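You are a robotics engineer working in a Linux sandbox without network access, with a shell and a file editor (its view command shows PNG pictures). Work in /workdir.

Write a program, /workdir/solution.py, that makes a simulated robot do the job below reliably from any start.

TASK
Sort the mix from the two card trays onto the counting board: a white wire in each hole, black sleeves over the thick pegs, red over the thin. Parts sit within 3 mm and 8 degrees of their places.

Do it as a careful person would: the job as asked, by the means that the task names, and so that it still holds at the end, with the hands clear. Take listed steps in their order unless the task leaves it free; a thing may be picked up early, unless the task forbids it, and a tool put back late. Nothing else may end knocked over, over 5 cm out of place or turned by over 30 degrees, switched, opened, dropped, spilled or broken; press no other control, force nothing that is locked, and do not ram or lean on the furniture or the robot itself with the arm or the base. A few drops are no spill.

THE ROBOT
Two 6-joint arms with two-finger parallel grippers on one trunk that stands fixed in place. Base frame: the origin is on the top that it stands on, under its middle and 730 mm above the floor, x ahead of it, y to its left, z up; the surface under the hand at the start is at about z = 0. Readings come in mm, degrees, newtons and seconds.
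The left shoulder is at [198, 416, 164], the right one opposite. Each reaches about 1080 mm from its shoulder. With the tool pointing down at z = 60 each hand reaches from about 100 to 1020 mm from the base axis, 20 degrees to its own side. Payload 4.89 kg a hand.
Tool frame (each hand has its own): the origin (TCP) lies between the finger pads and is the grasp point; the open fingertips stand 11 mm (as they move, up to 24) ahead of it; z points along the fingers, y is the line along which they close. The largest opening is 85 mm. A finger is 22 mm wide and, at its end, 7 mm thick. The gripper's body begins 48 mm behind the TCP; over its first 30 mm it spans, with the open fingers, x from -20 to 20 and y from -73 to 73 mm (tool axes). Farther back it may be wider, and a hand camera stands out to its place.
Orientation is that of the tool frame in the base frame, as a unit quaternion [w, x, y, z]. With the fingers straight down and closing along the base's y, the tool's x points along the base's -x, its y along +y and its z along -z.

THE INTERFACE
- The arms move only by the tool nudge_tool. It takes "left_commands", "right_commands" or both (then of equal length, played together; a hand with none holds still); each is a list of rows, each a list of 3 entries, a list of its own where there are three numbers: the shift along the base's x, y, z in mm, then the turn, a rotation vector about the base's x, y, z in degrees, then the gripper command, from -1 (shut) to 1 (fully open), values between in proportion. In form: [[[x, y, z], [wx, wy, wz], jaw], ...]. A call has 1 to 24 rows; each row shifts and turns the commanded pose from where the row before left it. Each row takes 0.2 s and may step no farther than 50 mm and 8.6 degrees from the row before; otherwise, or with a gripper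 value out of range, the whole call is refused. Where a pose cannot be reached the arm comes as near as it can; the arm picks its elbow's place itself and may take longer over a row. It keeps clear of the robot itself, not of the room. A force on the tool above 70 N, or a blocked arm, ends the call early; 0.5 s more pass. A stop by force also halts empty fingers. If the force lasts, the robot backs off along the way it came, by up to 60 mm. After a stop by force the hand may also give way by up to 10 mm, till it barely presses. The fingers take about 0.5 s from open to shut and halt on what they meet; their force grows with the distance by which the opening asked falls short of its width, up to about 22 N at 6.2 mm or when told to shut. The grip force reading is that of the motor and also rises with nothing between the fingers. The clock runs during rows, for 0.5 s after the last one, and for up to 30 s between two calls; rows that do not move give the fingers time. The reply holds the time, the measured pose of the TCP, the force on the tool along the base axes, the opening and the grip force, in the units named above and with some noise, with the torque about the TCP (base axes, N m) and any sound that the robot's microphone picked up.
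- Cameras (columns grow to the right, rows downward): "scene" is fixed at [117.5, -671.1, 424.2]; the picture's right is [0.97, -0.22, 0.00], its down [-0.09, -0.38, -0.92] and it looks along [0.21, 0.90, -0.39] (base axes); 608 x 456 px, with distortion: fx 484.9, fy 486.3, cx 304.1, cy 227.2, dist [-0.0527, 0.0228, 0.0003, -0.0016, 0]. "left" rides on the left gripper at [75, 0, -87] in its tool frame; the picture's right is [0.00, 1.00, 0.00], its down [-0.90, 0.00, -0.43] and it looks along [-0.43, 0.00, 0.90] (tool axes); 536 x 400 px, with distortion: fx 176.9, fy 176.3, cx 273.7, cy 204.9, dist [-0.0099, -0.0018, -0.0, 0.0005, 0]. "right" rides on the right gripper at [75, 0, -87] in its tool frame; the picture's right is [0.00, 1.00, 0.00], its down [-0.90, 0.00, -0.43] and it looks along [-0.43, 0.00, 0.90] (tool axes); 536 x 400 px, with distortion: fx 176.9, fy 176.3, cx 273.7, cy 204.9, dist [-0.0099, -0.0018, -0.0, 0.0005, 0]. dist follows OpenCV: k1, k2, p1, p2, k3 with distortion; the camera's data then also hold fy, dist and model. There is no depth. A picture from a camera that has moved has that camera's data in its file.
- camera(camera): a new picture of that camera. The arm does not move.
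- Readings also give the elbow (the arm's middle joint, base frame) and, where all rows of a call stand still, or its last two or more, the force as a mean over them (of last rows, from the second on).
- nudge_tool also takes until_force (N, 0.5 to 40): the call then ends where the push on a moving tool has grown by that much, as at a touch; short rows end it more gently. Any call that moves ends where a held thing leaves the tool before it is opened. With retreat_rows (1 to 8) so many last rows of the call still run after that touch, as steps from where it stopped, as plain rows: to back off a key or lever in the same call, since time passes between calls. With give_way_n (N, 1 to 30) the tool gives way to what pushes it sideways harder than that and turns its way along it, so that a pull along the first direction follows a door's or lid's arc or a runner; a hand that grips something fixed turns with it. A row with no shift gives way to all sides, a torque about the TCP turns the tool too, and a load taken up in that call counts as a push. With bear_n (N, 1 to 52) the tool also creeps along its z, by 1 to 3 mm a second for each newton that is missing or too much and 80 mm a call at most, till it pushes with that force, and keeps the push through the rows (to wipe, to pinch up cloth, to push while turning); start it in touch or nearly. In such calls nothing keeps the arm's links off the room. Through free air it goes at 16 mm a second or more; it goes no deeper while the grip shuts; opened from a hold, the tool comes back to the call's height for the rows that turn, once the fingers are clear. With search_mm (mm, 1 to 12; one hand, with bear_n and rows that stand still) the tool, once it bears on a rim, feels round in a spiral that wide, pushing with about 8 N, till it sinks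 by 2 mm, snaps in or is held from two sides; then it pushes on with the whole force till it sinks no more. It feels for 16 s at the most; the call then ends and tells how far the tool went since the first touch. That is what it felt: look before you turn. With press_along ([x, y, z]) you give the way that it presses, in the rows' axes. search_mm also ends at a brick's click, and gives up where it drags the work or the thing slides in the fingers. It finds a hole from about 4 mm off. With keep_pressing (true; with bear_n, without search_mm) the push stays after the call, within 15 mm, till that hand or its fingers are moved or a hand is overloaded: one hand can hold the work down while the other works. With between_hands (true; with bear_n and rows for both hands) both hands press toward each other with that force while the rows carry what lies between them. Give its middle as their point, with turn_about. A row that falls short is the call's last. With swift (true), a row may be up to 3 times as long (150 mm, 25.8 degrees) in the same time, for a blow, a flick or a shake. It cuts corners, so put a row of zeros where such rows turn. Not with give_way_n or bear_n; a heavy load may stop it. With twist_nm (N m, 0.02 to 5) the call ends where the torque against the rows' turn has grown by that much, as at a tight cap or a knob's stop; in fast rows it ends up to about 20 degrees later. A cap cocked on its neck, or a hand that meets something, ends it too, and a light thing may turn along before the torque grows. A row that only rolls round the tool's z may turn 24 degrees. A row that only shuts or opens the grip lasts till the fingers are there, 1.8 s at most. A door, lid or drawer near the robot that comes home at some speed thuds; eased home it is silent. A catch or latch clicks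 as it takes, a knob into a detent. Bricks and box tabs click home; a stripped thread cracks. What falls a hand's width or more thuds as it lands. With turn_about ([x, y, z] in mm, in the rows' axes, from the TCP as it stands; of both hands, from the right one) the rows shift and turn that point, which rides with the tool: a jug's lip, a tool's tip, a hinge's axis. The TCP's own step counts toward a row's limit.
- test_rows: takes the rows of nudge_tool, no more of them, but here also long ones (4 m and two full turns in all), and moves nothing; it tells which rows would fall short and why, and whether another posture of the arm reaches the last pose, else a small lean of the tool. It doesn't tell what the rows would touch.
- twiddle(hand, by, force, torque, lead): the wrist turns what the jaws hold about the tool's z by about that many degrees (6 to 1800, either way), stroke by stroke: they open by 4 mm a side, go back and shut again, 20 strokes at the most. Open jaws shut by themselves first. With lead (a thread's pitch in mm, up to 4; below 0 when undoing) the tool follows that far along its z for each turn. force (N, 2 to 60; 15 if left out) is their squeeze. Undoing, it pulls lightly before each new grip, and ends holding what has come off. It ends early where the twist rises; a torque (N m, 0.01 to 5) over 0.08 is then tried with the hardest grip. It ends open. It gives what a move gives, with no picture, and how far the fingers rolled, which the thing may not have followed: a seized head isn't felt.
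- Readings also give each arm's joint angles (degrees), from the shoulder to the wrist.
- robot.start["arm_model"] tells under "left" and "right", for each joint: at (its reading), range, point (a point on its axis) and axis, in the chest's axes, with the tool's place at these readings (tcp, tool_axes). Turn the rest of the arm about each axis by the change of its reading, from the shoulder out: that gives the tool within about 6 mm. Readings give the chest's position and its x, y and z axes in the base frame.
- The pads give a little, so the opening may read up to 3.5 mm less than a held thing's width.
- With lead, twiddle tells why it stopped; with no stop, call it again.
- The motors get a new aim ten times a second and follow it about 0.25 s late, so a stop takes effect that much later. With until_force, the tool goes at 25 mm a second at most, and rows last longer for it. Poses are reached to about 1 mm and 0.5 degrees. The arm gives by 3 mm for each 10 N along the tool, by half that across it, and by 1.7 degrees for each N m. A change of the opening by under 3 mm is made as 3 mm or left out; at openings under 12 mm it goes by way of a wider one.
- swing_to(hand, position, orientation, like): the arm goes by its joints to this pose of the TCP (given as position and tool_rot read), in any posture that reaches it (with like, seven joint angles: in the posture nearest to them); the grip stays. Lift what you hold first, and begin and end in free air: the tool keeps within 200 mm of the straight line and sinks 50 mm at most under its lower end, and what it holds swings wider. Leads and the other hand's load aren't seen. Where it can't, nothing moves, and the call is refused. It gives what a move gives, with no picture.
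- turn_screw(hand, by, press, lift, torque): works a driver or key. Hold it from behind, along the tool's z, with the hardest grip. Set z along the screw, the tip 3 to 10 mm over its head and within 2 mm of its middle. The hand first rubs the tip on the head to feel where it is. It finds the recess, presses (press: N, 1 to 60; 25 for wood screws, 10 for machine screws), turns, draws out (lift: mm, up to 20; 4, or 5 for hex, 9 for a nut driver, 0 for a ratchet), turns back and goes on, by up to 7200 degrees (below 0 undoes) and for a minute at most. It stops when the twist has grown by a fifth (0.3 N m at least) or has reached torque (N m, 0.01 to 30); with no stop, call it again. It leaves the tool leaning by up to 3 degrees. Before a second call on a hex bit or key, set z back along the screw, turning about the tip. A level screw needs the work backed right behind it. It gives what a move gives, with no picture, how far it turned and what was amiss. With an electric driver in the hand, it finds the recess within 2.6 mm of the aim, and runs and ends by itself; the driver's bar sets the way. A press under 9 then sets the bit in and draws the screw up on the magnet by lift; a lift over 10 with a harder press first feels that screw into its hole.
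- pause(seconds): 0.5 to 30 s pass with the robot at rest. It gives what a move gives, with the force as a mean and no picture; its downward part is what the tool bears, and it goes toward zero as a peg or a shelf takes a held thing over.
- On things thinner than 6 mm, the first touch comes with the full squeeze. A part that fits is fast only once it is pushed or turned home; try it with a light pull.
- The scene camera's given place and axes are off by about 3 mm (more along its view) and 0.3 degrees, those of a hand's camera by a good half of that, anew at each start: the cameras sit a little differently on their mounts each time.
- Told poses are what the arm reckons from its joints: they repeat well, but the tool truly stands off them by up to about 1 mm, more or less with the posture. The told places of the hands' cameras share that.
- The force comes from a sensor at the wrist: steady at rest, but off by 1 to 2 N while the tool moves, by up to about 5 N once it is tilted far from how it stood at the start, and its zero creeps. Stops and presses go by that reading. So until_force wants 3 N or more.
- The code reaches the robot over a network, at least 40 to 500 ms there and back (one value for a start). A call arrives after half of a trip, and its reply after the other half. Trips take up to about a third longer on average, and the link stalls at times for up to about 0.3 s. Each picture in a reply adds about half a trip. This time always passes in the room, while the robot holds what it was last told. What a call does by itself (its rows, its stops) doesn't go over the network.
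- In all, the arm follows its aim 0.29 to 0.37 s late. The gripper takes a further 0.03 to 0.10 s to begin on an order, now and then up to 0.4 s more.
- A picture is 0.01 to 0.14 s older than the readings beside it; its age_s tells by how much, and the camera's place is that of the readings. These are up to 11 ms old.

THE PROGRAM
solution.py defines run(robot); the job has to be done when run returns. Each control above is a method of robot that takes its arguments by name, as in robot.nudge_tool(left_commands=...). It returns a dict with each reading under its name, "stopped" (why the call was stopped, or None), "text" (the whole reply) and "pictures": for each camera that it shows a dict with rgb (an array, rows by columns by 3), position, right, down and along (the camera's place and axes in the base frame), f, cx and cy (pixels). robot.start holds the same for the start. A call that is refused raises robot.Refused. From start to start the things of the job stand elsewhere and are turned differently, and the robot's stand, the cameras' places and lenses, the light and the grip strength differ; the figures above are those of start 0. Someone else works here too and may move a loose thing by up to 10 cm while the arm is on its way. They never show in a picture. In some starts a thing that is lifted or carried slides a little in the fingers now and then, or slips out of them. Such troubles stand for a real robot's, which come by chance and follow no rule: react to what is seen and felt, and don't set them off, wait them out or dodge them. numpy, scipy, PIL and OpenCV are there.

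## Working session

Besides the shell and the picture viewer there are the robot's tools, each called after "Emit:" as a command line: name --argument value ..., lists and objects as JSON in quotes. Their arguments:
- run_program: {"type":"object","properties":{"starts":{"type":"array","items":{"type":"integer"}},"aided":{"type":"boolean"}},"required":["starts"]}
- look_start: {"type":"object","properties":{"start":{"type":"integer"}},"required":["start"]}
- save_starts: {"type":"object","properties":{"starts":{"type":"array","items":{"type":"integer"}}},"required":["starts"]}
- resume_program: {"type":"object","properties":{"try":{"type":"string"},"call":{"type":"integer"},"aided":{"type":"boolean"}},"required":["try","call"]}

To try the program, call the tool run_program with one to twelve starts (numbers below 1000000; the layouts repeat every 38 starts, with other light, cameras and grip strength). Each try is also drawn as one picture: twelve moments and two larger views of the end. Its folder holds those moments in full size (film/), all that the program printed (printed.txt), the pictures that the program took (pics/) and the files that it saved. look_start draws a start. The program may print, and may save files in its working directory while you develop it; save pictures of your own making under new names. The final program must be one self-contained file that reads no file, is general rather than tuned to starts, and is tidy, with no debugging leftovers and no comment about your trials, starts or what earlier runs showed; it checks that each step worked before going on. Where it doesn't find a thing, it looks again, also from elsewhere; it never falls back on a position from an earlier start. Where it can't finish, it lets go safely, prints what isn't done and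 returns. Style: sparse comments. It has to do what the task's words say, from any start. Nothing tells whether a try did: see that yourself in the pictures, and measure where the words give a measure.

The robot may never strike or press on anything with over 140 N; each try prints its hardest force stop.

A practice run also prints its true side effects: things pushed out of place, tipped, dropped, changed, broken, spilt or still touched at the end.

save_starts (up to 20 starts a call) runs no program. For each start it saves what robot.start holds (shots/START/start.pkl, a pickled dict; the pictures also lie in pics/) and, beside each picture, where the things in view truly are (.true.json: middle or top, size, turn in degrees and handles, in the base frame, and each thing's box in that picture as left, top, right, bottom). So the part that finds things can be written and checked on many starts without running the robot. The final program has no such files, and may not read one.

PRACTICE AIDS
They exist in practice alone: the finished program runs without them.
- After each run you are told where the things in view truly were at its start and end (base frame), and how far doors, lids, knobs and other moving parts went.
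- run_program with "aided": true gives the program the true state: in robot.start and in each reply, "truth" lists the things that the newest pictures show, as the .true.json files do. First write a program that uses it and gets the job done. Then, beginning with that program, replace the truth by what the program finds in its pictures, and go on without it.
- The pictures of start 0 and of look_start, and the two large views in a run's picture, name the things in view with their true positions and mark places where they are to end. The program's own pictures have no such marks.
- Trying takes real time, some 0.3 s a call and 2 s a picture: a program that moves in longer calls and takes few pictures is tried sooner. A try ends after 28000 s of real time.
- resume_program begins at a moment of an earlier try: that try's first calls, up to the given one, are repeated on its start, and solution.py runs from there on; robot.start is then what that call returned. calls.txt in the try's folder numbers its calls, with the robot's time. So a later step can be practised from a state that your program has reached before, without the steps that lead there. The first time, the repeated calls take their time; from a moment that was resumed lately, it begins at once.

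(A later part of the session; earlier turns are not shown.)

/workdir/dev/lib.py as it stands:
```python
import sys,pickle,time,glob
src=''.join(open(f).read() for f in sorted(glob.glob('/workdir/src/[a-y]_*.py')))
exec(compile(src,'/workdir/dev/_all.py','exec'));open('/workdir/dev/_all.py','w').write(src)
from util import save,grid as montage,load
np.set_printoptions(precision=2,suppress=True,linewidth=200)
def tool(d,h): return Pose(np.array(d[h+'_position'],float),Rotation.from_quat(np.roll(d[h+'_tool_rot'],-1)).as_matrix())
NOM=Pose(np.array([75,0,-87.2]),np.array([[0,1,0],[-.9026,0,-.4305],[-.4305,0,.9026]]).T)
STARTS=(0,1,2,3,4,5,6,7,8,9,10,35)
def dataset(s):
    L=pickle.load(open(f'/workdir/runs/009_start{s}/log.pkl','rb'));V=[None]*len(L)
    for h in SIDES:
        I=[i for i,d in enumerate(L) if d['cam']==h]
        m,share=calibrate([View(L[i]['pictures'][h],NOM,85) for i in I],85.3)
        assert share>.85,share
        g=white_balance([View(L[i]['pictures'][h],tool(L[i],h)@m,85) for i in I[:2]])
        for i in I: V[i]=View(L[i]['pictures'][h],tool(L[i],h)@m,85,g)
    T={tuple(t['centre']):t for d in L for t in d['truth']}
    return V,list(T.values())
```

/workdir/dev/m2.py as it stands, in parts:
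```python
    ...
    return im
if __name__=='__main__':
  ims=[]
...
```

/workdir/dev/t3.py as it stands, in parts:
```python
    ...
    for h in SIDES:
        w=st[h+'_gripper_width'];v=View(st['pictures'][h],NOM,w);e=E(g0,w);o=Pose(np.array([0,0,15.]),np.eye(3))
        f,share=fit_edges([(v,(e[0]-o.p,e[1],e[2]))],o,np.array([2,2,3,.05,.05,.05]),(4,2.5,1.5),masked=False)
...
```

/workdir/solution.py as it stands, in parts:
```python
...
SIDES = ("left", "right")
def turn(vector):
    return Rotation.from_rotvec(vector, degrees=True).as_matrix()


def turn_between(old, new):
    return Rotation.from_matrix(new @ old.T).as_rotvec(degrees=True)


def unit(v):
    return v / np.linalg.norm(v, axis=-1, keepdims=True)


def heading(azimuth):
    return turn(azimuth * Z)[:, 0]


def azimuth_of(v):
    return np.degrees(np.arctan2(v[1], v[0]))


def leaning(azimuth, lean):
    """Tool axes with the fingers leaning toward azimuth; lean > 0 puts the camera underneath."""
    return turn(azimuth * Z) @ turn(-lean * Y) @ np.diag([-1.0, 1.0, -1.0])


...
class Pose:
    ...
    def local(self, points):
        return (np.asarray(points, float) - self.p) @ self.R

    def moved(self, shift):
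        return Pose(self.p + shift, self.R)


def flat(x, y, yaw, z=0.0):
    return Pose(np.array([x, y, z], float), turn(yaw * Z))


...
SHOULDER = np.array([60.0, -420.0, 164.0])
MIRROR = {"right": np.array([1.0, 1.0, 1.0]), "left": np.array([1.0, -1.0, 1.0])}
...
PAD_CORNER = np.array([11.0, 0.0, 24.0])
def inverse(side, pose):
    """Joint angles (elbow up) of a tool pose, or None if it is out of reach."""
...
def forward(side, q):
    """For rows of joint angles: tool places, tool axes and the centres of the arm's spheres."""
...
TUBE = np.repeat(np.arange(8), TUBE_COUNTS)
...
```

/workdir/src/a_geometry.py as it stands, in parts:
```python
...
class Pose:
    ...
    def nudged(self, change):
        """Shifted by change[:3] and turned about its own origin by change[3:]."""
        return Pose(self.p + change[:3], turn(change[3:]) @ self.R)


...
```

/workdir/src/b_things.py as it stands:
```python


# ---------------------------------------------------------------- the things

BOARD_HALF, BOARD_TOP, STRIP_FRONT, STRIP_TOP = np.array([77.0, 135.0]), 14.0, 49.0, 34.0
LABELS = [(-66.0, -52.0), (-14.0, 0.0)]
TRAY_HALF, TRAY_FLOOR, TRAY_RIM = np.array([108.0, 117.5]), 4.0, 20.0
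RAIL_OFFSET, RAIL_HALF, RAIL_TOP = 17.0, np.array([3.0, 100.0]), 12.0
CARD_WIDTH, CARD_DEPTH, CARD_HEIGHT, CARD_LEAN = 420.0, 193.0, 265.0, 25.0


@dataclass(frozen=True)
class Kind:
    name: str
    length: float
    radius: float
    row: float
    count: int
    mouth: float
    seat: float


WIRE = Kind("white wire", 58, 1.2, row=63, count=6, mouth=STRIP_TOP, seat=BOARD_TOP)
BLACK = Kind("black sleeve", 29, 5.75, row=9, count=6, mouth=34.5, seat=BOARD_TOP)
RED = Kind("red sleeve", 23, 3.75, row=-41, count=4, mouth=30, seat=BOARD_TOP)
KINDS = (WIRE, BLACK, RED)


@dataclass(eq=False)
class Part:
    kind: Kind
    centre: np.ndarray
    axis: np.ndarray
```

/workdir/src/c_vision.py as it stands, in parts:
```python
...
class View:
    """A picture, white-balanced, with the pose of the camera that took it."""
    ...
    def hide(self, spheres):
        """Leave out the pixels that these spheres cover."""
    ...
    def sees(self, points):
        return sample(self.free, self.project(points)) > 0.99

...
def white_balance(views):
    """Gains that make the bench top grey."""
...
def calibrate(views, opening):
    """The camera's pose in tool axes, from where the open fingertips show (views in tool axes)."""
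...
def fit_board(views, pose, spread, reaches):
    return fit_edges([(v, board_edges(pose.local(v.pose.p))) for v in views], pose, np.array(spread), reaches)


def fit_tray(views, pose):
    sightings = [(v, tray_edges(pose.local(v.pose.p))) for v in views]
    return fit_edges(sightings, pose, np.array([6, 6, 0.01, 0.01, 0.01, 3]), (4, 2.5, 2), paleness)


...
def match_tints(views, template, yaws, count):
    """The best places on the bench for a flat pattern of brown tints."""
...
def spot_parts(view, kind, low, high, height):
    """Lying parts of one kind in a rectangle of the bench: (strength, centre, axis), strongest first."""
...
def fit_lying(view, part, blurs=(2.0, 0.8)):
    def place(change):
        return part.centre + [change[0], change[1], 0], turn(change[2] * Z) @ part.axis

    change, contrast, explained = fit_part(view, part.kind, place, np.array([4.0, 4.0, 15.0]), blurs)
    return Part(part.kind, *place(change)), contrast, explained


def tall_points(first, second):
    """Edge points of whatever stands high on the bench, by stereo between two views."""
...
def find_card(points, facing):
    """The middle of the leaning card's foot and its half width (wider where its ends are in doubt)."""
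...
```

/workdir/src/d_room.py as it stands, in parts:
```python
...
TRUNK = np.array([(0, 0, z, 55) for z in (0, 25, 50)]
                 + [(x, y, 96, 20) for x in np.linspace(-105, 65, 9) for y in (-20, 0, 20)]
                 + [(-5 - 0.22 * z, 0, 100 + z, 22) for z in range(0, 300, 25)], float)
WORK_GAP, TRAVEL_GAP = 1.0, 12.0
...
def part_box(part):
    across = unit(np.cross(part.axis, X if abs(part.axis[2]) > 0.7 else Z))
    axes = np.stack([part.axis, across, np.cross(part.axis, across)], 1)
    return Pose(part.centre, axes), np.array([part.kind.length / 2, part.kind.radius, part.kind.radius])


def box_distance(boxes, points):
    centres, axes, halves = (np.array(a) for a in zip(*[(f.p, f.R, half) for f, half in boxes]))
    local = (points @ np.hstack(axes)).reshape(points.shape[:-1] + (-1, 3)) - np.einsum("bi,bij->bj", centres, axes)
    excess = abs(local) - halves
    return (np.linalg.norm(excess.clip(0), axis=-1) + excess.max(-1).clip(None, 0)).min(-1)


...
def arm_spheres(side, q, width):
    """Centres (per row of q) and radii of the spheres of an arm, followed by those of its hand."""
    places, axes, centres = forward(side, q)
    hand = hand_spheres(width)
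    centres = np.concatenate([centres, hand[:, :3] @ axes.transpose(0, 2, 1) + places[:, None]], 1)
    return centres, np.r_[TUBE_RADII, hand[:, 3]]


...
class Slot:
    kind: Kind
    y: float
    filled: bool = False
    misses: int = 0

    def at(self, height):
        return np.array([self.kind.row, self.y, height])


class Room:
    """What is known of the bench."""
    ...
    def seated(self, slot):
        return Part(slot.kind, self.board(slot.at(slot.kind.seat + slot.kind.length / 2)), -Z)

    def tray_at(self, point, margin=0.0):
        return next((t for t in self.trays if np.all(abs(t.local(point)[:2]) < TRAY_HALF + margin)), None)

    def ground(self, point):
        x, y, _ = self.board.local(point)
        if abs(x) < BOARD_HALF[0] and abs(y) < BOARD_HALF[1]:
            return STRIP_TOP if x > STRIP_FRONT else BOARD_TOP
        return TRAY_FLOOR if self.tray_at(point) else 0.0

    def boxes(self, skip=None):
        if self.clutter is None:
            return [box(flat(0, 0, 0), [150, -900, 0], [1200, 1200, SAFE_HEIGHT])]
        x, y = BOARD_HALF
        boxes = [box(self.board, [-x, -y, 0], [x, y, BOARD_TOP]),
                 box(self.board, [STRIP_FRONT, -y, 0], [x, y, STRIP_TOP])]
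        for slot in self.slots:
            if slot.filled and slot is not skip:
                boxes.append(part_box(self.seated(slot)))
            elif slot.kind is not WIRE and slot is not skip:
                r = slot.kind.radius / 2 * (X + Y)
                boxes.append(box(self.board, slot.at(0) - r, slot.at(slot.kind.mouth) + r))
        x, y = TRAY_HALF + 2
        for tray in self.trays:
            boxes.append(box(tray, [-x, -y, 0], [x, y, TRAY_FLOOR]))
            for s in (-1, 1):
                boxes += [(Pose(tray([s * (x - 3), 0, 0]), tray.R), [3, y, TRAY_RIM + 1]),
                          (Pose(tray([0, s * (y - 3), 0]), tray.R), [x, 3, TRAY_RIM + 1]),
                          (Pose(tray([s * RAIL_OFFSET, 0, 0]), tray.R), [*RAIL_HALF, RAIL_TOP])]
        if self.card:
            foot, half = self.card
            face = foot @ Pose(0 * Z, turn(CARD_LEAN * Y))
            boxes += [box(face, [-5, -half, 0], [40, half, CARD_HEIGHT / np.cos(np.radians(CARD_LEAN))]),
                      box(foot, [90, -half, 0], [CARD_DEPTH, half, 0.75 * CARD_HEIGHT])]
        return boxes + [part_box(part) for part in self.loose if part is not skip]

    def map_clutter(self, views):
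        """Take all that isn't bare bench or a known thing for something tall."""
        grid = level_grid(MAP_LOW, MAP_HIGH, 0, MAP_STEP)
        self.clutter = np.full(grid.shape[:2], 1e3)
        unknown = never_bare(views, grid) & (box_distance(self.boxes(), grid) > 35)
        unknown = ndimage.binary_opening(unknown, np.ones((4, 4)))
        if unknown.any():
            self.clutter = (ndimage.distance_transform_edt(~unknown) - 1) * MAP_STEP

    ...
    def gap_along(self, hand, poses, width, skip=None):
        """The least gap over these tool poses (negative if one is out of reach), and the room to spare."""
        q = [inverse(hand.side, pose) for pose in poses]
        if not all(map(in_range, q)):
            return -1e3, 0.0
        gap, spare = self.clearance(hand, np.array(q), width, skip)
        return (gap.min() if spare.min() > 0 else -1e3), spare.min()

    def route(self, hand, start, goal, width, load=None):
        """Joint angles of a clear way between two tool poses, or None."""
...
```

View /workdir/v/a.png

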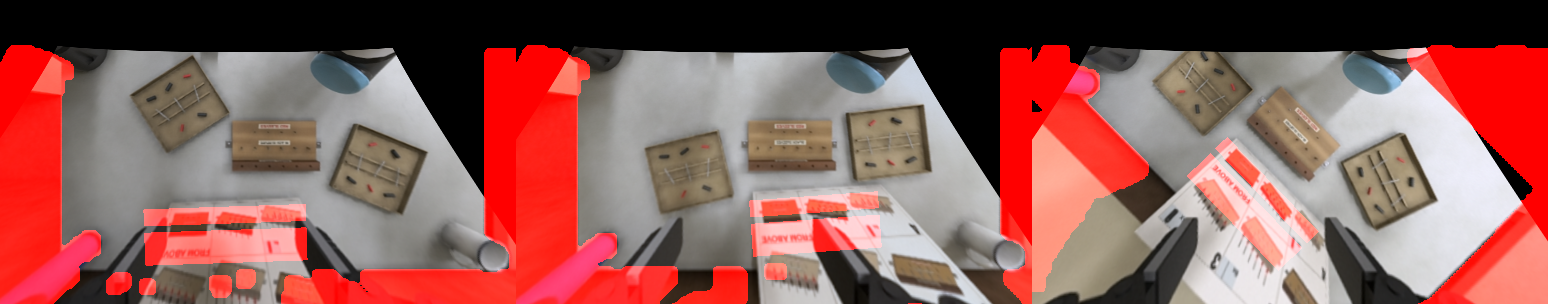

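```bash
cd /workdir/src; sed -i 's/265.0, 25.0$/265.0, 28.0/' b_things.py; python - <<'EOF'
s=open('b_things.py').read()
a=s.index('@dataclass(frozen=True)');b=s.index('KINDS =')
s=s[:a]+'''@dataclass(frozen=True)
class Kind:
    name: str
    length: float
    radius: float
    row: float      # of its places, in board axes
    count: int
    mouth: float    # height of the hole's rim or the peg's tip
    squeeze: float  # opening to ask for when holding it
    holds: tuple    # distances from its upper end at which to take it

    @property
    def opening(self):
        return 2 * self.radius + 8.5


WIRE = Kind("white wire", 58, 1.2, row=63, count=6, mouth=STRIP_TOP, squeeze=0, holds=(23, 26, 20, 29, 16))
BLACK = Kind("black sleeve", 29, 5.75, row=9, count=6, mouth=34.5, squeeze=9, holds=(8,))
RED = Kind("red sleeve", 23, 3.75, row=-41, count=4, mouth=30, squeeze=0, holds=(5,))
'''+s[b:]+'''    misses: int = 0

    @property
    def tip(self):
        return self.centre + self.axis * self.kind.length / 2
'''
open('b_things.py','w').write(s)
s=open('d_room.py').read()
s=s.replace("slot.kind.seat + slot","BOARD_TOP + slot")
open('d_room.py','w').write(s)
EOF
cat > e_hand.py <<'EOF'


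# ---------------------------------------------------------------- moving a hand

class Setback(Exception):
    """A step didn't work; the job looks again and goes on."""


class Hand:
    def __init__(self, robot, reading, room, side):
        self.robot, self.reading, self.room, self.side = robot, reading, room, side
        self.other = None
        self.home = Pose(np.array([345.0, 540.0 if side == "left" else -130.0, 400.0]), leaning(0, 0))
        self.asked = 85.0
        self.load = None
        self.balance = 1.0
        picture = robot.start["pictures"][side]
        axes = Rotation.from_matrix(np.array([picture[k] for k in ("right", "down", "along")]).T).as_matrix()
        self.mount = self.pose.inverse() @ Pose(np.array(picture["position"], float), axes)

    @property
    def pose(self):
        rotation = Rotation.from_quat(np.roll(self.reading[self.side + "_tool_rot"], -1))
        return Pose(np.array(self.reading[self.side + "_position"], float), rotation.as_matrix())

    @property
    def width(self):
        return self.reading[self.side + "_gripper_width"]

    def spheres(self):
        joints = np.radians(np.delete(self.reading[self.side + "_joint angles"], 2))
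        q = inverse(self.side, self.pose)
        centres, radii = arm_spheres(self.side, joints if q is None else q, self.width)
        return np.c_[centres[0], radii][radii > 3]

    def rows(self, poses, rest=0):
        jaw = float(np.clip(self.asked / 42.5 - 1, -1, 1))
        steps = [[(b.p - a.p).tolist(), turn_between(a.R, b.R).tolist(), jaw]
                 for a, b in zip([self.pose, *poses], poses)]
        return steps + [[[0, 0, 0], [0, 0, 0], jaw]] * rest

    def play(self, poses, rest=0, guard=None):
        """Go through the poses. With a guard (N), stop at a touch and tell whether there was one."""
        rows = self.rows(poses, rest)
        options = {"until_force": guard} if guard else {}
        for i in range(0, len(rows), 24):
            self.reading.update(self.robot.nudge_tool(**{self.side + "_commands": rows[i:i + 24]}, **options))
            stopped = self.reading["stopped"]
            if stopped and guard and "force" in stopped:
                return True
            if stopped:
                raise Setback(f"{self.side} hand {stopped}")
        if poses and (np.linalg.norm(self.pose.p - poses[-1].p) > 5
                      or np.linalg.norm(turn_between(self.pose.R, poses[-1].R)) > 3):
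            raise Setback(f"the {self.side} hand fell short")
        return False

    def grip(self, width):
        self.asked = width
        self.play([], rest=3)

    def shift(self, way, step=25, **options):
        return self.play(line(self.pose, self.pose.moved(way), step), **options)

    def reaches(self, poses):
        answer = self.robot.test_rows(**{self.side + "_commands": self.rows(poses)})
        return "fall short" not in answer["text"]

    def travel(self, goal, rest=2):
        path = self.room.route(self, self.pose, goal, max(self.width, self.asked), self.load)
        if path is None:
            raise Setback(f"no clear way for the {self.side} hand")
        places, axes, _ = forward(self.side, path[1:])
        self.play([Pose(p, R) for p, R in zip(places[:-1], axes[:-1])] + [goal], rest)

    def snap(self):
        picture = self.robot.camera(camera=self.side)["pictures"][self.side]
        body = np.r_[TRUNK, self.other.spheres(), self.spheres()[:len(TUBE)][TUBE < 5]]
        return picture, self.pose, self.width, body

    def develop(self, picture, pose, width, body):
        view = View(picture, pose @ self.mount, width, self.balance)
        view.hide(body)
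        return view

    def look(self):
        return self.develop(*self.snap())

    def adjust_camera(self, snaps):
        """Find the camera's true place and its colour cast from pictures taken with open fingers."""
        mount, share = calibrate([View(picture, self.mount, width) for picture, _, width, _ in snaps], snaps[0][2])
        if share > 0.6:
            self.mount = mount
        self.balance = self.balance * white_balance([self.develop(*snap) for snap in snaps])
        return share > 0.6


def line(start, end, step):
    """Poses from start (left out) to end."""
    rotation = turn_between(start.R, end.R)
    count = int(max(np.linalg.norm(end.p - start.p) / step, np.linalg.norm(rotation) / 6) + 0.999) or 1
    return [start.nudged(np.r_[end.p - start.p, rotation] * (i + 1) / count) for i in range(count)]
EOF
cat > f_job.py <<'EOF'


# ---------------------------------------------------------------- the job

STATIONS = {"left": (360, 450, 540), "right": (230, 140, 50, -40, -130)}
HOVER, FLOOR_GAP, ABOVE_MOUTH = 32.0, 0.7, 14.0


@dataclass
class Grasp:
    hand: Hand
    part: Part
    sign: int
    lean: float
    hold: float


class Job:
    def __init__(self, robot):
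        self.room = Room()
        reading = dict(robot.start)
        self.hands = [Hand(robot, reading, self.room, side) for side in SIDES]
        self.hands[0].other, self.hands[1].other = self.hands[::-1]

    # -- looking

    def survey(self):
        room, views, pairs = self.room, [], []
        for hand in self.hands:
            hand.shift(max(0.0, 400 - hand.pose.p[2]) * Z, step=45)
        for hand in self.hands:
            snaps = []
            for y in STATIONS[hand.side]:
                hand.travel(hand.home.moved((y - hand.home.p[1]) * Y))
                snaps.append(hand.snap())
            if not hand.adjust_camera(snaps):
                raise Setback("the fingertips weren't found in the pictures")
            own = [hand.develop(*snap) for snap in snaps]
            views += own
            pairs += zip(own, own[1:])
        guess = match_tints(views, board_tints, np.arange(-100, 100, 4), 1)[0]
        room.board, share = fit_board(views, guess, [6, 6, 0.01, 0.01, 0.01, 3], (4, 2.5, 1.5))
        if share < 0.3:
            raise Setback("the board wasn't found")
        room.trays = [fit_tray(views, t)[0] for t in match_tints(views, tray_tints, np.arange(-90, 90, 4), 2)]
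        room.card = find_card(np.vstack([tall_points(*pair) for pair in pairs]), azimuth_of(room.board.R[:, 0]))
        room.map_clutter(views)
        for hand in self.hands:
            hand.grip(WIRE.opening)

    def nearer_hand(self, point):
        return min(self.hands, key=lambda hand: np.linalg.norm(point - SHOULDER * MIRROR[hand.side]))

    def make_way(self, hand):
        other = hand.other
        if np.linalg.norm(other.pose.p - other.home.p) > 20:
            other.travel(other.home, rest=0)

    def look_down(self, point, heights=(260, 310, 220)):
        """A picture of this point from straight above."""
        near = self.nearer_hand(point)
        for hand in (near, near.other):
            self.make_way(hand)
            for height in heights:
                for azimuth in (0, 40, -40, 80, -80, 130, -130):
                    pose = Pose(point * [1, 1, 0] + height * Z + 55 * heading(azimuth), leaning(azimuth, 0))
                    if self.room.gap_along(hand, [pose], 20)[0] > TRAVEL_GAP:
                        hand.travel(pose)
                        return hand.look()
        return None

    def scan(self, point):
        """Look at the bench round a point and note the trays and loose parts there."""
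        room = self.room
        view = self.look_down(point)
        if view is None:
            return
        for guess in match_tints([view], tray_tints, np.arange(-90, 90, 4), 2):
            tray, share = fit_tray([view], guess)
            nearest = int(np.argmin([np.linalg.norm(t.p - tray.p) for t in room.trays]))
            if share > 0.4 and np.linalg.norm(room.trays[nearest].p - tray.p) < 160:
                room.trays[nearest] = tray
        low, high = point[:2] - 170, point[:2] + 170
        found = [part for kind in KINDS for part in self.parts_in(view, kind, low, high)]
        room.loose = found + [
            old for old in room.loose
            if not (np.all(abs(old.centre - point)[:2] < 160) and view.sees(old.centre[None])[0])
            and all(np.linalg.norm(old.centre - new.centre) > 10 for new in found)]

    def parts_in(self, view, kind, low, high):
        room, parts = self.room, []
        usual = (RAIL_TOP if kind is WIRE else TRAY_FLOOR) + kind.radius
        for _, centre, axis in spot_parts(view, kind, low, high, usual):
            r, _, b = view.look(centre[None])[0][0]
            if kind is BLACK and b < 0.75 * r:
                continue
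            part = Part(kind, centre, axis)
            height = room.rest_height(part)
            part.centre = view.pose.p + (centre - view.pose.p) * (height - view.pose.p[2]) / (usual - view.pose.p[2])
            sight = np.linspace(part.centre, view.pose.p, 60)
            if room.hides(sight):
                continue
            part, _, explained = fit_lying(view, part, (1.2, 0.8))
            if explained > 0.55 and all(np.linalg.norm(part.centre - p.centre) > 8 for p in parts):
                parts.append(part)
        return parts

    # -- planning

    def grasp_pose(self, grasp):
        part, kind = grasp.part, grasp.part.kind
        axis = part.axis * grasp.sign
        corner = part.centre + axis * (grasp.hold - kind.length / 2)
        corner[2] = max(self.room.ground(part.centre) + FLOOR_GAP, part.centre[2] - kind.radius - 2.6)
        R = leaning(azimuth_of(axis), grasp.lean)
        return Pose(corner - R @ PAD_CORNER, R)

    def grasp_gap(self, grasp):
        pose = self.grasp_pose(grasp)
        lowest = max(0.0, self.room.ground(grasp.part.centre) + 4 - pose(PAD_CORNER)[2])
        poses = [pose.moved(z * Z) for z in (lowest, 9, 18, HOVER)]
        return self.room.gap_along(grasp.hand, poses, grasp.part.kind.opening, skip=grasp.part)

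    def grasps(self, part):
        """Ways to take a part, the best first."""
        rated = []
        for hand in self.hands:
            for sign in (1, -1):
                for lean in (30, 23, 36, 16):
                    for rank, hold in enumerate(part.kind.holds):
                        grasp = Grasp(hand, part, sign, lean, hold)
                        gap, spare = self.grasp_gap(grasp)
                        if gap > 0:
                            q = inverse(hand.side, self.grasp_pose(grasp))
                            cost = (0.2 * abs(lean - 30) + 0.4 * rank + 2 * max(0, 3.5 - gap) + 0.1 * max(0, 15 - spare)
                                    + 8 * max(0, q[2] - 2.6) + 4 * (hand is not self.nearer_hand(part.centre))
                                    + 0.5 * abs(q - inverse(hand.side, hand.home))[:5].max() + 3 * max(0, abs(q[5]) - 2.6))
                            rated.append((cost, grasp))
                        if gap > 3.5 or gap < -100:
                            break
        return [grasp for _, grasp in sorted(rated, key=lambda pair: pair[0])]

    def place_pose(self, board, slot, load, azimuth, height):
        """The tool pose that holds the load upright with its lower end this high over the slot."""
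        lean = np.degrees(np.arctan2(load.axis[2], -load.axis[0]))
        R = leaning(azimuth_of(board.R[:, 0]) + azimuth + 180, lean - 90)
        return Pose(board(slot.at(height)) - R @ load.tip, R)

    def release_height(self, slot, load):
        """How low the load's end can go before it or the fingertips are down."""
        kind = slot.kind
        pads = np.array([[-11, 0, 24], [-11, 0, -13], [11, 0, 24]])
        overhang = ((pads - load.tip) @ load.axis).max()
        return max(BOARD_TOP + 3, (STRIP_TOP if kind is WIRE else BOARD_TOP) + 2.5 + overhang)

    def retreat(self, pose):
        back = -unit(pose.R[:, 2] * [1, 1, 0])
        return [pose.moved(a * back + b * Z) for a, b in ((6, 4), (18, 12), (33, 21), (48, 30))]

    def placing(self, hand, load):
        """The slot for a load and the direction from which the hand comes to it, or None."""
        room = self.room
        slots = [slot for slot in room.slots if slot.kind is load.kind and not slot.filled]
        for slot in sorted(slots, key=lambda s: (s.misses, -s.y if hand.side == "left" else s.y)):
            rated = []
            for azimuth in range(-105, 106, 15):
                top, low = load.kind.mouth + ABOVE_MOUTH + 15, self.release_height(slot, load)
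                poses = [self.place_pose(room.board, slot, load, azimuth, h) for h in np.linspace(top, low + 2, 3)]
                gap, spare = room.gap_along(hand, poses + self.retreat(poses[-1]), load.kind.opening, skip=slot)
                if gap > WORK_GAP:
                    q = inverse(hand.side, poses[-1])
                    cost = (abs(azimuth) / 30 + max(0, 3.5 - gap) + 0.1 * max(0, 15 - spare)
                            + 8 * max(0, q[2] - 2.6) + 3 * max(0, abs(q[5]) - 2.6))
                    rated.append((cost, azimuth))
            if rated:
                return slot, min(rated)[1]
        return None

    def load_of(self, grasp, pose):
        """The part in tool axes once the fingers have shut on it at this pose."""
        centre, axis = pose.local(grasp.part.centre), grasp.sign * grasp.part.axis @ pose.R
        return Part(grasp.part.kind, centre * [1, 0, 1], unit(axis * [1, 0, 1]))

    def choose(self, kind):
        room = self.room
        parts = [part for part in room.loose if part.kind is kind]
        busy = max(self.hands, key=lambda hand: np.linalg.norm(hand.pose.p - hand.home.p))
        for part in sorted(parts, key=lambda p: (p.misses, self.nearer_hand(p.centre) is not busy)):
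            self.make_way(self.nearer_hand(part.centre))
            for grasp in self.grasps(part)[:8]:
                if self.placing(grasp.hand, self.load_of(grasp, self.grasp_pose(grasp))):
                    return grasp
        return None

    # -- picking and placing

    def pick(self, grasp):
        room, hand, part, kind = self.room, grasp.hand, grasp.part, grasp.part.kind
        self.make_way(hand)
        hand.asked = kind.opening
        hand.travel(self.grasp_pose(grasp).moved(HOVER * Z))
        seen, _, explained = fit_lying(hand.look(), part)
        if explained < 0.5 or np.linalg.norm(seen.centre - part.centre) > 7:
            raise Setback(f"the {kind.name} isn't where it was")
        part.centre, part.axis = seen.centre, seen.axis
        pose = self.grasp_pose(grasp)
        if self.grasp_gap(grasp)[0] < -1 or not hand.reaches(line(hand.pose, pose, 8)):
            raise Setback(f"no room to take the {kind.name}")
        hand.play([pose.moved((HOVER - 6) * Z)])
        floor = room.ground(part.centre)
        if hand.play(line(hand.pose, pose.moved(3 * Z), 4), guard=4):
            raise Setback("the fingers met something")
        error = 0.0
        if pose(PAD_CORNER)[2] < floor + 1:
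            if not hand.play(line(hand.pose, pose.moved(-4 * Z), 0.6), guard=3):
                raise Setback("the fingers felt no floor")
            error = hand.pose(PAD_CORNER)[2] - floor
            if abs(error) > 2.5:
                raise Setback("the fingers met something")
            hand.shift(FLOOR_GAP * Z)
        elif hand.play(line(hand.pose, pose, 1), guard=4):
            raise Setback("the fingers met something")
        hand.grip(kind.squeeze)
        load = self.load_of(grasp, hand.pose.moved(-error * Z))
        if not self.holds(hand, kind):
            raise Setback(f"the fingers missed the {kind.name}")
        hand.load = load
        room.loose.remove(part)
        hand.play([hand.pose.moved(z * Z) for z in (2, 6, 14, 24, HOVER + 8)], rest=2)
        return hand.look()

    def holds(self, hand, kind):
        return max(kind.squeeze + 0.3, 2 * kind.radius - 2.5, 1.4) < hand.width < 2 * kind.radius + 1.2

    def place(self, hand, first_view):
        room, load, kind = self.room, hand.load, hand.load.kind
        placing = self.placing(hand, load)
        if placing is None:
            raise Setback(f"no way to a place for the {kind.name}")
        slot, azimuth = placing
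        hand.travel(self.place_pose(room.board, slot, load, azimuth, kind.mouth + ABOVE_MOUTH + 15), rest=0)
        hand.play(line(hand.pose, self.place_pose(room.board, slot, load, azimuth, kind.mouth + ABOVE_MOUTH), 5), 2)
        view = hand.look()
        board, share = fit_board([view], room.board, [2, 2, 2, 0.3, 0.3, 0.3], (4, 2, 1.5))
        if share < 0.4:
            raise Setback("the board isn't where it was")

        def at(height):
            return self.place_pose(board, slot, load, azimuth, height)

        for height in (7, 4.5, 3, 2.5, 2):
            hand.play([at(kind.mouth + height)], rest=1)
            miss = (hand.pose(load.tip) - board(slot.at(0)))[:2]
            if height <= 3 and np.linalg.norm(miss) < 0.35:
                break
        low = self.release_height(slot, load)
        touched = hand.play(line(hand.pose, at(kind.mouth - 3), 0.6), guard=4)
        if not touched:
            touched = hand.play(line(hand.pose, at(low), 1.2), guard=4)
        depth = kind.mouth - board.local(hand.pose(load.tip))[2]
        if touched and depth < 4:
            raise Setback(f"the {kind.name} didn't go in")
        hand.grip(kind.opening)
        hand.load = None
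        hand.play(self.retreat(hand.pose), rest=2)
        hand.look()
        slot.filled = True

    def recover(self, hand):
        hand.shift(25 * Z)
        if hand.load is not None:
            raise RuntimeError("recover with load")
        self.scan(hand.pose.p)

    def work(self):
        room = self.room
        self.survey()
        for tray in list(room.trays):
            self.scan(tray.p)
        for kind in KINDS:
            for _ in range(12):
                if all(slot.filled for slot in room.slots if slot.kind is kind):
                    break
                grasp = self.choose(kind)
                if grasp is None:
                    print("no grasp", kind.name)
                    break
                try:
                    self.place(grasp.hand, self.pick(grasp))
                except Setback as setback:
                    print(setback)
                    grasp.part.misses += 1
                    self.recover(grasp.hand)


def run(robot):
    job = Job(robot)
    job.work()
    for hand in job.hands:
        hand.travel(hand.home)
EOF
python - <<'EOF'
s=open('/workdir/src/d_room.py').read()
s=s.replace('''    def boxes(self, skip=None):''','''    def rest_height(self, part):
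        """The height of a lying part's axis."""
        tray = self.tray_at(part.centre)
        if tray:
            ends = tray.local([part.tip, 2 * part.centre - part.tip])
            if ends[:, 0].min() < 3 - RAIL_OFFSET and ends[:, 0].max() > RAIL_OFFSET - 3:
                return RAIL_TOP + part.kind.radius
        return self.ground(part.centre) + part.kind.radius

    def hides(self, sight):
        """Whether a line of sight passes the card or a part that stands on the board."""
        boxes = self.card_boxes() + [part_box(self.seated(slot)) for slot in self.slots if slot.filled]
        return bool(boxes) and box_distance(boxes, sight).min() < 2

    def card_boxes(self):
        if not self.card:
            return []
        foot, half = self.card
        face = foot @ Pose(0 * Z, turn(CARD_LEAN * Y))
        return [box(face, [-5, -half, 0], [40, half, CARD_HEIGHT / np.cos(np.radians(CARD_LEAN))]),
                box(foot, [90, -half, 0], [CARD_DEPTH, half, 0.75 * CARD_HEIGHT])]

    def boxes(self, skip=None):''')
a=s.index("        if self.card:\n");b=s.index("    def map_clutter")
s=s[:a]+"        return boxes + self.card_boxes() + [part_box(part) for part in self.loose if part is not skip]\n\n"+s[b:]
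open('/workdir/src/d_room.py','w').write(s)
EOF
cat > z_debug.py <<'EOF'


# ======== debug hooks (not in the final program)
import pickle as _pk, sys as _sys, time as _time, traceback as _tb
np.set_printoptions(precision=2, suppress=True, linewidth=220)
_LOG = []
_run = run


class _Spy:
    def __init__(s, robot):
        s.r = robot; s.start = robot.start; s.Refused = robot.Refused; s.truth = None
        _LOG.append(('start', None, robot.start, None))

    def __getattr__(s, name):
        def call(**kw):
            out = getattr(s.r, name)(**kw)
            f = _sys._getframe(1); st = []
            while f is not None:
                if isinstance(f.f_locals.get('self'), Job): st.append((f.f_code.co_name, f.f_lineno))
                f = f.f_back
            _LOG.append((name, kw, out, st))
            if out.get('truth') is not None: s.truth = out['truth']
            return out
        return call


def _note(*a):
    print(f'[{len(_LOG) - 1} {_JOB[0].hands[0].reading["t"]:.0f}s]', *a)


_JOB = []
_VIEWS = []
_init = Job.__init__
def _init2(self, robot):
    _init(self, robot); _JOB[:] = [self]
Job.__init__ = _init2
_look = Hand.look
def _look2(self):
    v = _look(self); f = _sys._getframe(1)
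    keep = {k: x for k, x in f.f_locals.items() if k in ('azimuth', 'lean')}
    for k in ('slot', 'part', 'load'):
        x = f.f_locals.get(k)
        if isinstance(x, Part): keep[k] = (x.kind.name, x.centre.copy(), x.axis.copy())
        if isinstance(x, Slot): keep[k] = (x.kind.name, x.y)
    b = self.room.board
    _VIEWS.append(dict(call=len(_LOG) - 1, side=self.side, fn=f.f_code.co_name, line=f.f_lineno, tool=(self.pose.p, self.pose.R), mount=(self.mount.p, self.mount.R),
                       balance=self.balance, width=self.width, board=(b.p, b.R), held=self.load is not None, **keep))
    return v
Hand.look = _look2


def _truth(near):
    T = _JOB[0].hands[0].robot.truth
    if not T: return None
    t = min(T, key=lambda t: np.linalg.norm(np.array(t['centre']) - near))
    return np.array(t['centre'], float), t['tilt']


def _traced(name, report):
    fn = getattr(Job, name); code = fn.__code__
    def wrapped(self, *a, **k):
        box = {}
        def prof(frame, event, arg):
            if event == 'call' and frame.f_code is code and 'f' not in box: box['f'] = frame; _sys.setprofile(None)
        _sys.setprofile(prof)
        try: return fn(self, *a, **k)
        finally:
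            _sys.setprofile(None)
            try: report(dict(box['f'].f_locals))
            except Exception as e: _note(name, 'report failed', repr(e))
    setattr(Job, name, wrapped)


def _r(l, *keys):
    return ' '.join(f'{k}={np.round(l[k], 2) if not isinstance(l[k], (bool, str, type(None))) else l[k]}' for k in keys if k in l)


def _pick(l):
    g = l['grasp']; h = g.hand; o = ''
    if h.load is not None and _truth(h.pose.p):
        c, tilt = _truth(h.pose(h.load.centre)); o = f'truth-est(tool) {h.pose.local(c) - h.load.centre} tilt {tilt}'
    _note('PICK', h.side[0], g.part.kind.name[:5], g.part.centre.round(), f'az {azimuth_of(g.part.axis * g.sign):.0f} lean {g.lean} hold {g.hold} w {h.width}', _r(l, 'explained', 'error'), o)


def _place(l):
    o = ''
    if 'slot' in l:
        s = l['slot']; c = l['self'].room.seated(s).centre; o = f'y {s.y} '
        if 'board' in l: o += f"board {l['board'](s.at(30)) - l['self'].room.board(s.at(30))} "
        if _truth(c): o += f'truth {_truth(c)[0]} tilt {_truth(c)[1]}'
    _note('  PLACE', _r(l, 'azimuth', 'share', 'height', 'miss', 'touched', 'depth'), o)


def _scan(l):
    room = l['self'].room
    _note('SCAN', l['point'].round(), [sum(p.kind is k for p in room.loose) for k in KINDS], [(t.p[:2].round().tolist(), round(azimuth_of(t.R[:, 0]))) for t in room.trays])


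def _survey(l):
    room = l['self'].room
    _note('SURVEY', room.board.p, round(azimuth_of(room.board.R[:, 0]), 1), _r(l, 'share'), room.card and (room.card[0].p, round(azimuth_of(room.card[0].R[:, 0])), room.card[1]), [h.mount.p for h in l['self'].hands])


for _n, _f in (('pick', _pick), ('place', _place), ('scan', _scan), ('survey', _survey)): _traced(_n, _f)


def run(robot):
    t0 = _time.time()
    try: _run(_Spy(robot))
    except Exception: print(_tb.format_exc())
    finally:
        print('real', round(_time.time() - t0), 'cpu', round(_time.process_time()))
        _pk.dump((_LOG, _VIEWS), open('log.pkl', 'wb'))
EOF
cat > /workdir/dev/build.sh <<'EOF'
#!/bin/sh
# build.sh [final]
cd /workdir
if [ "$1" = final ]; then cat src/[a-y]_*.py > solution.py; else cat src/[a-z]_*.py > solution.py; fi
python -m py_compile solution.py && wc -l solution.py
EOF
chmod +x /workdir/dev/build.sh; /workdir/dev/build.sh
cd /workdir/dev; cat > t9.py <<'EOF'
from lib import *
# offline reach check over all layouts
ref={'left':[(WIRE,288,544,23),(WIRE,296,480,177),(WIRE,311,416,17),(BLACK,374,426,85),(BLACK,352,556,120),(BLACK,227,503,68),(RED,239,426,133),(RED,365,493,60)],
'right':[(WIRE,311,-95,152),(WIRE,284,-220,8),(WIRE,300,-160,171),(BLACK,372,-130,43),(BLACK,220,-211,69),(BLACK,233,-144,102),(RED,248,-78,60),(RED,356,-207,128)]}
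tr0={'left':flat(298.5,479,9.7),'right':flat(300.4,-156,-11.8)}
yaw0={'left':-150,'right':7}
class Fake:
    def __init__(s,st): s.start=st
def build(s):
    st,T=load(s);job=Job(Fake(st));room=job.room
    room.board=flat(334.5,160,-45) if s%38 in (6,35) else flat(374.5,200,0);room.clutter=np.full((5,5),1e3)
    for side in SIDES:
        best=None
        ts=[t for t in T if t['name'][:5] in('black','red p','white') and (t['centre'][1]>200)==(side=='left')]
        sl=[t for t in ts if t['name'][0]!='w']
        if not sl: continue
        dy=sl[0]['yaw']-yaw0[side];R=turn(dy*Z)
        for k,x,y,a in ref[side]:
            if k.name[:3]!=sl[0]['name'][:3]: continue
            M=Pose(np.array([*sl[0]['centre'][:2],0])-R@[x,y,0],R)
            e=sum(min(np.linalg.norm(M([r[1],r[2],0])[:2]-t['centre'][:2]) for r in ref[side] if r[0].name[:3]==t['name'][:3]) for t in ts)
            if best is None or e<best[0]: best=(e,M)
        M=best[1];room.trays.append(M@tr0[side])
        for k,x,y,a in ref[side]: room.loose.append(Part(k,M([x,y,(12 if k is WIRE else 4)+k.radius]),M.R@heading(a)))
    for h in job.hands: put(h,h.home)
    return job
def put(h,p):
    h.reading[h.side+'_position']=p.p;h.reading[h.side+'_tool_rot']=np.roll(Rotation.from_matrix(p.R).as_quat(),1);h.reading[h.side+'_gripper_width']=12
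if __name__=='__main__':
  for s in eval(sys.argv[1]):
    job=build(s);room=job.room;o=[];t0=time.time()
    for kind in KINDS:
        for part in [p for p in room.loose if p.kind is kind]:
            G=job.grasps(part);tag=f'{kind.name[0]}{part.centre[:2].round().astype(int).tolist()}'
            if not G: o.append(tag+'NONE');continue
            g=G[0];pose=job.grasp_pose(g);ld=job.load_of(g,pose);pl=job.placing(g.hand,ld)
            if pl is None: o.append(tag+'NOPLACE');continue
            room.loose.remove(part)
            a=pose.moved(40*Z);b=job.place_pose(room.board,pl[0],ld,pl[1],kind.mouth+29)
            r=room.route(g.hand,a,b,12,ld);r2=room.route(g.hand,b,pose.moved(32*Z),kind.opening);pl[0].filled=True
            if r is None or r2 is None: o.append(tag+'NOROUTE')
            elif g.lean!=30 or g.hand is not job.nearer_hand(part.centre): o.append(tag+f'{g.hand.side[0]}{g.lean}')
            if s in(0,6): o.append(f'({pl[1]},{len(r) if r is not None else 0})')
    print(s,len(room.trays),' '.join(o),round(time.time()-t0),flush=True)
EOF
(python t9.py "range(0,38,2)" > /tmp/a.txt & python t9.py "range(1,38,2)" > /tmp/b.txt; wait); sort -n /tmp/a.txt /tmp/b.txt
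```

```text
1303 solution.py
0 2 (45,48) (30,47) w[311, 416]NONE (-15,19) w[284, -220]l30 (30,40) (90,38) (45,22) (30,27) b[227, 503]NONE (75,18) (75,22) b[233, -144]NOPLACE (30,47) (15,26) (75,19) r[356, -207]NOPLACE 19
1 2 b[242, 534]NONE b[235, -117]NOPLACE r[377, 503]NONE 22
2 2 w[248, -103]NOPLACE b[404, 593]l23 b[189, -139]NOPLACE r[153, -82]NOPLACE 14
3 2 w[314, -193]NOROUTE b[338, 579]l23 b[238, -142]NOPLACE r[450, 498]l23 28
4 2 w[310, -220]NOROUTE b[220, 557]NOPLACE b[262, -142]NOPLACE r[221, 479]NONE r[355, 528]NONE 23
5 2 b[205, -65]NOPLACE r[225, 504]NONE r[363, 539]NONE 23
6 2 (-30,22) (-30,19) (60,43) (-60,17) (-45,18) w[176, -154]NOPLACE (-45,23) (75,20) (75,53) b[254, -150]NOROUTE (45,0) b[84, -177]NOPLACE b[118, -118]NOPLACE (-45,27) (-45,18) r[154, -60]l30 (60,20) r[214, -217]NOPLACE 19
7 2 b[272, 559]NONE b[194, -120]NOPLACE r[403, 516]NOPLACE 21
8 2 w[377, 455]l16 b[297, 547]NONE b[395, -141]NOPLACE r[533, -146]NOPLACE 17
9 2 b[392, 588]NOPLACE b[190, -114]l30 r[320, -154]NOPLACE 18
10 2 w[315, 459]l23 w[324, -159]r23 b[228, 543]NONE b[276, -81]NOPLACE r[366, 537]NOPLACE 21
11 2 w[362, 456]NONE b[271, 535]NONE b[219, -150]NOPLACE r[350, -188]NOPLACE 15
12 2 w[351, 488]l16 b[258, 566]NONE b[351, -138]NOPLACE r[484, -174]NOPLACE 16
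13 2 b[313, -178]NOPLACE r[424, 513]l23 23
14 2 w[280, -146]NOROUTE b[217, 511]NONE b[215, -170]NOPLACE r[218, 433]l36 r[352, 482]NONE 20
15 2 w[375, 604]l16 w[427, 484]l23 w[284, -166]NOROUTE b[204, -123]NOPLACE r[342, -121]NOPLACE 14
16 2 b[216, 557]NONE b[191, -115]l30 r[227, 480]l36 r[354, 545]NONE 18
17 2 w[331, 618]l16 w[396, 505]l16 w[320, -169]l30 b[243, -119]NOPLACE r[381, -129]NOPLACE 11
18 2 w[341, -190]NOROUTE b[272, -130]NOPLACE r[378, 529]NONE r[407, -159]NOPLACE 21
19 2 w[261, -186]NOROUTE w[247, -126]NOPLACE b[236, 526]NONE b[181, -143]NOPLACE r[372, 504]NOPLACE r[163, -78]NOPLACE 19
20 2 w[305, -141]NOROUTE b[243, -74]NOPLACE r[213, 497]NONE r[351, 532]NONE 20
21 2 w[264, -90]NOPLACE b[207, -129]NOPLACE r[224, 515]NONE r[364, 542]NONE r[168, -74]NOPLACE 17
22 2 w[391, 478]NOPLACE w[319, -195]NOROUTE b[296, 552]NOPLACE b[267, -120]NOPLACE r[391, -181]NOPLACE 16
23 2 w[327, 557]l23 w[374, 436]NONE b[275, 505]l23 b[216, -140]NOPLACE r[349, -169]NOPLACE 9
24 2 w[357, -182]l30 b[284, -126]NOPLACE r[401, 529]NOPLACE 18
25 2 w[273, 583]l23 w[348, 477]NONE b[235, 520]NOPLACE b[331, -192]NOPLACE r[467, -171]NOPLACE 9
26 2 w[328, 429]NONE b[238, 510]NONE b[224, -70]NOPLACE r[346, -135]NOPLACE 12
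27 2 b[378, 460]NOPLACE b[307, -96]NOPLACE r[410, 519]NOPLACE 17
28 2 w[351, 458]NONE w[318, -180]NOROUTE b[243, 513]NOPLACE b[263, -107]NOPLACE r[390, -163]NOPLACE 16
29 2 w[396, 435]NOPLACE w[295, -180]NOROUTE w[278, -121]r23 b[320, 529]NONE b[212, -141]NOPLACE r[350, -132]NOPLACE 15
30 2 w[360, 502]NONE w[390, -201]r23 b[252, 555]NOPLACE b[318, -144]NOPLACE r[455, -166]NOPLACE 13
31 2 b[373, 583]NOPLACE b[301, -100]NOPLACE r[437, -124]NOPLACE 17
32 2 b[196, -79]NOPLACE r[434, 523]l23 19
33 2 w[409, 469]l16 b[326, 557]NONE b[265, -97]NOPLACE r[378, -177]NOPLACE 13
34 2 b[248, 602]l23 b[356, -142]NOPLACE r[243, 524]NONE r[381, 564]NOPLACE 20
35 2 w[184, -135]NOPLACE b[89, -131]NONE b[138, -83]l30 r[188, -38]NOPLACE r[202, -206]NOPLACE 9
36 2 w[401, -213]r23 b[398, 557]NOPLACE b[337, -148]NOPLACE r[470, -186]NOPLACE 15
37 2 w[356, -221]NOROUTE b[285, 571]NOPLACE b[286, -162]NOPLACE r[409, 510]NOPLACE 18
```

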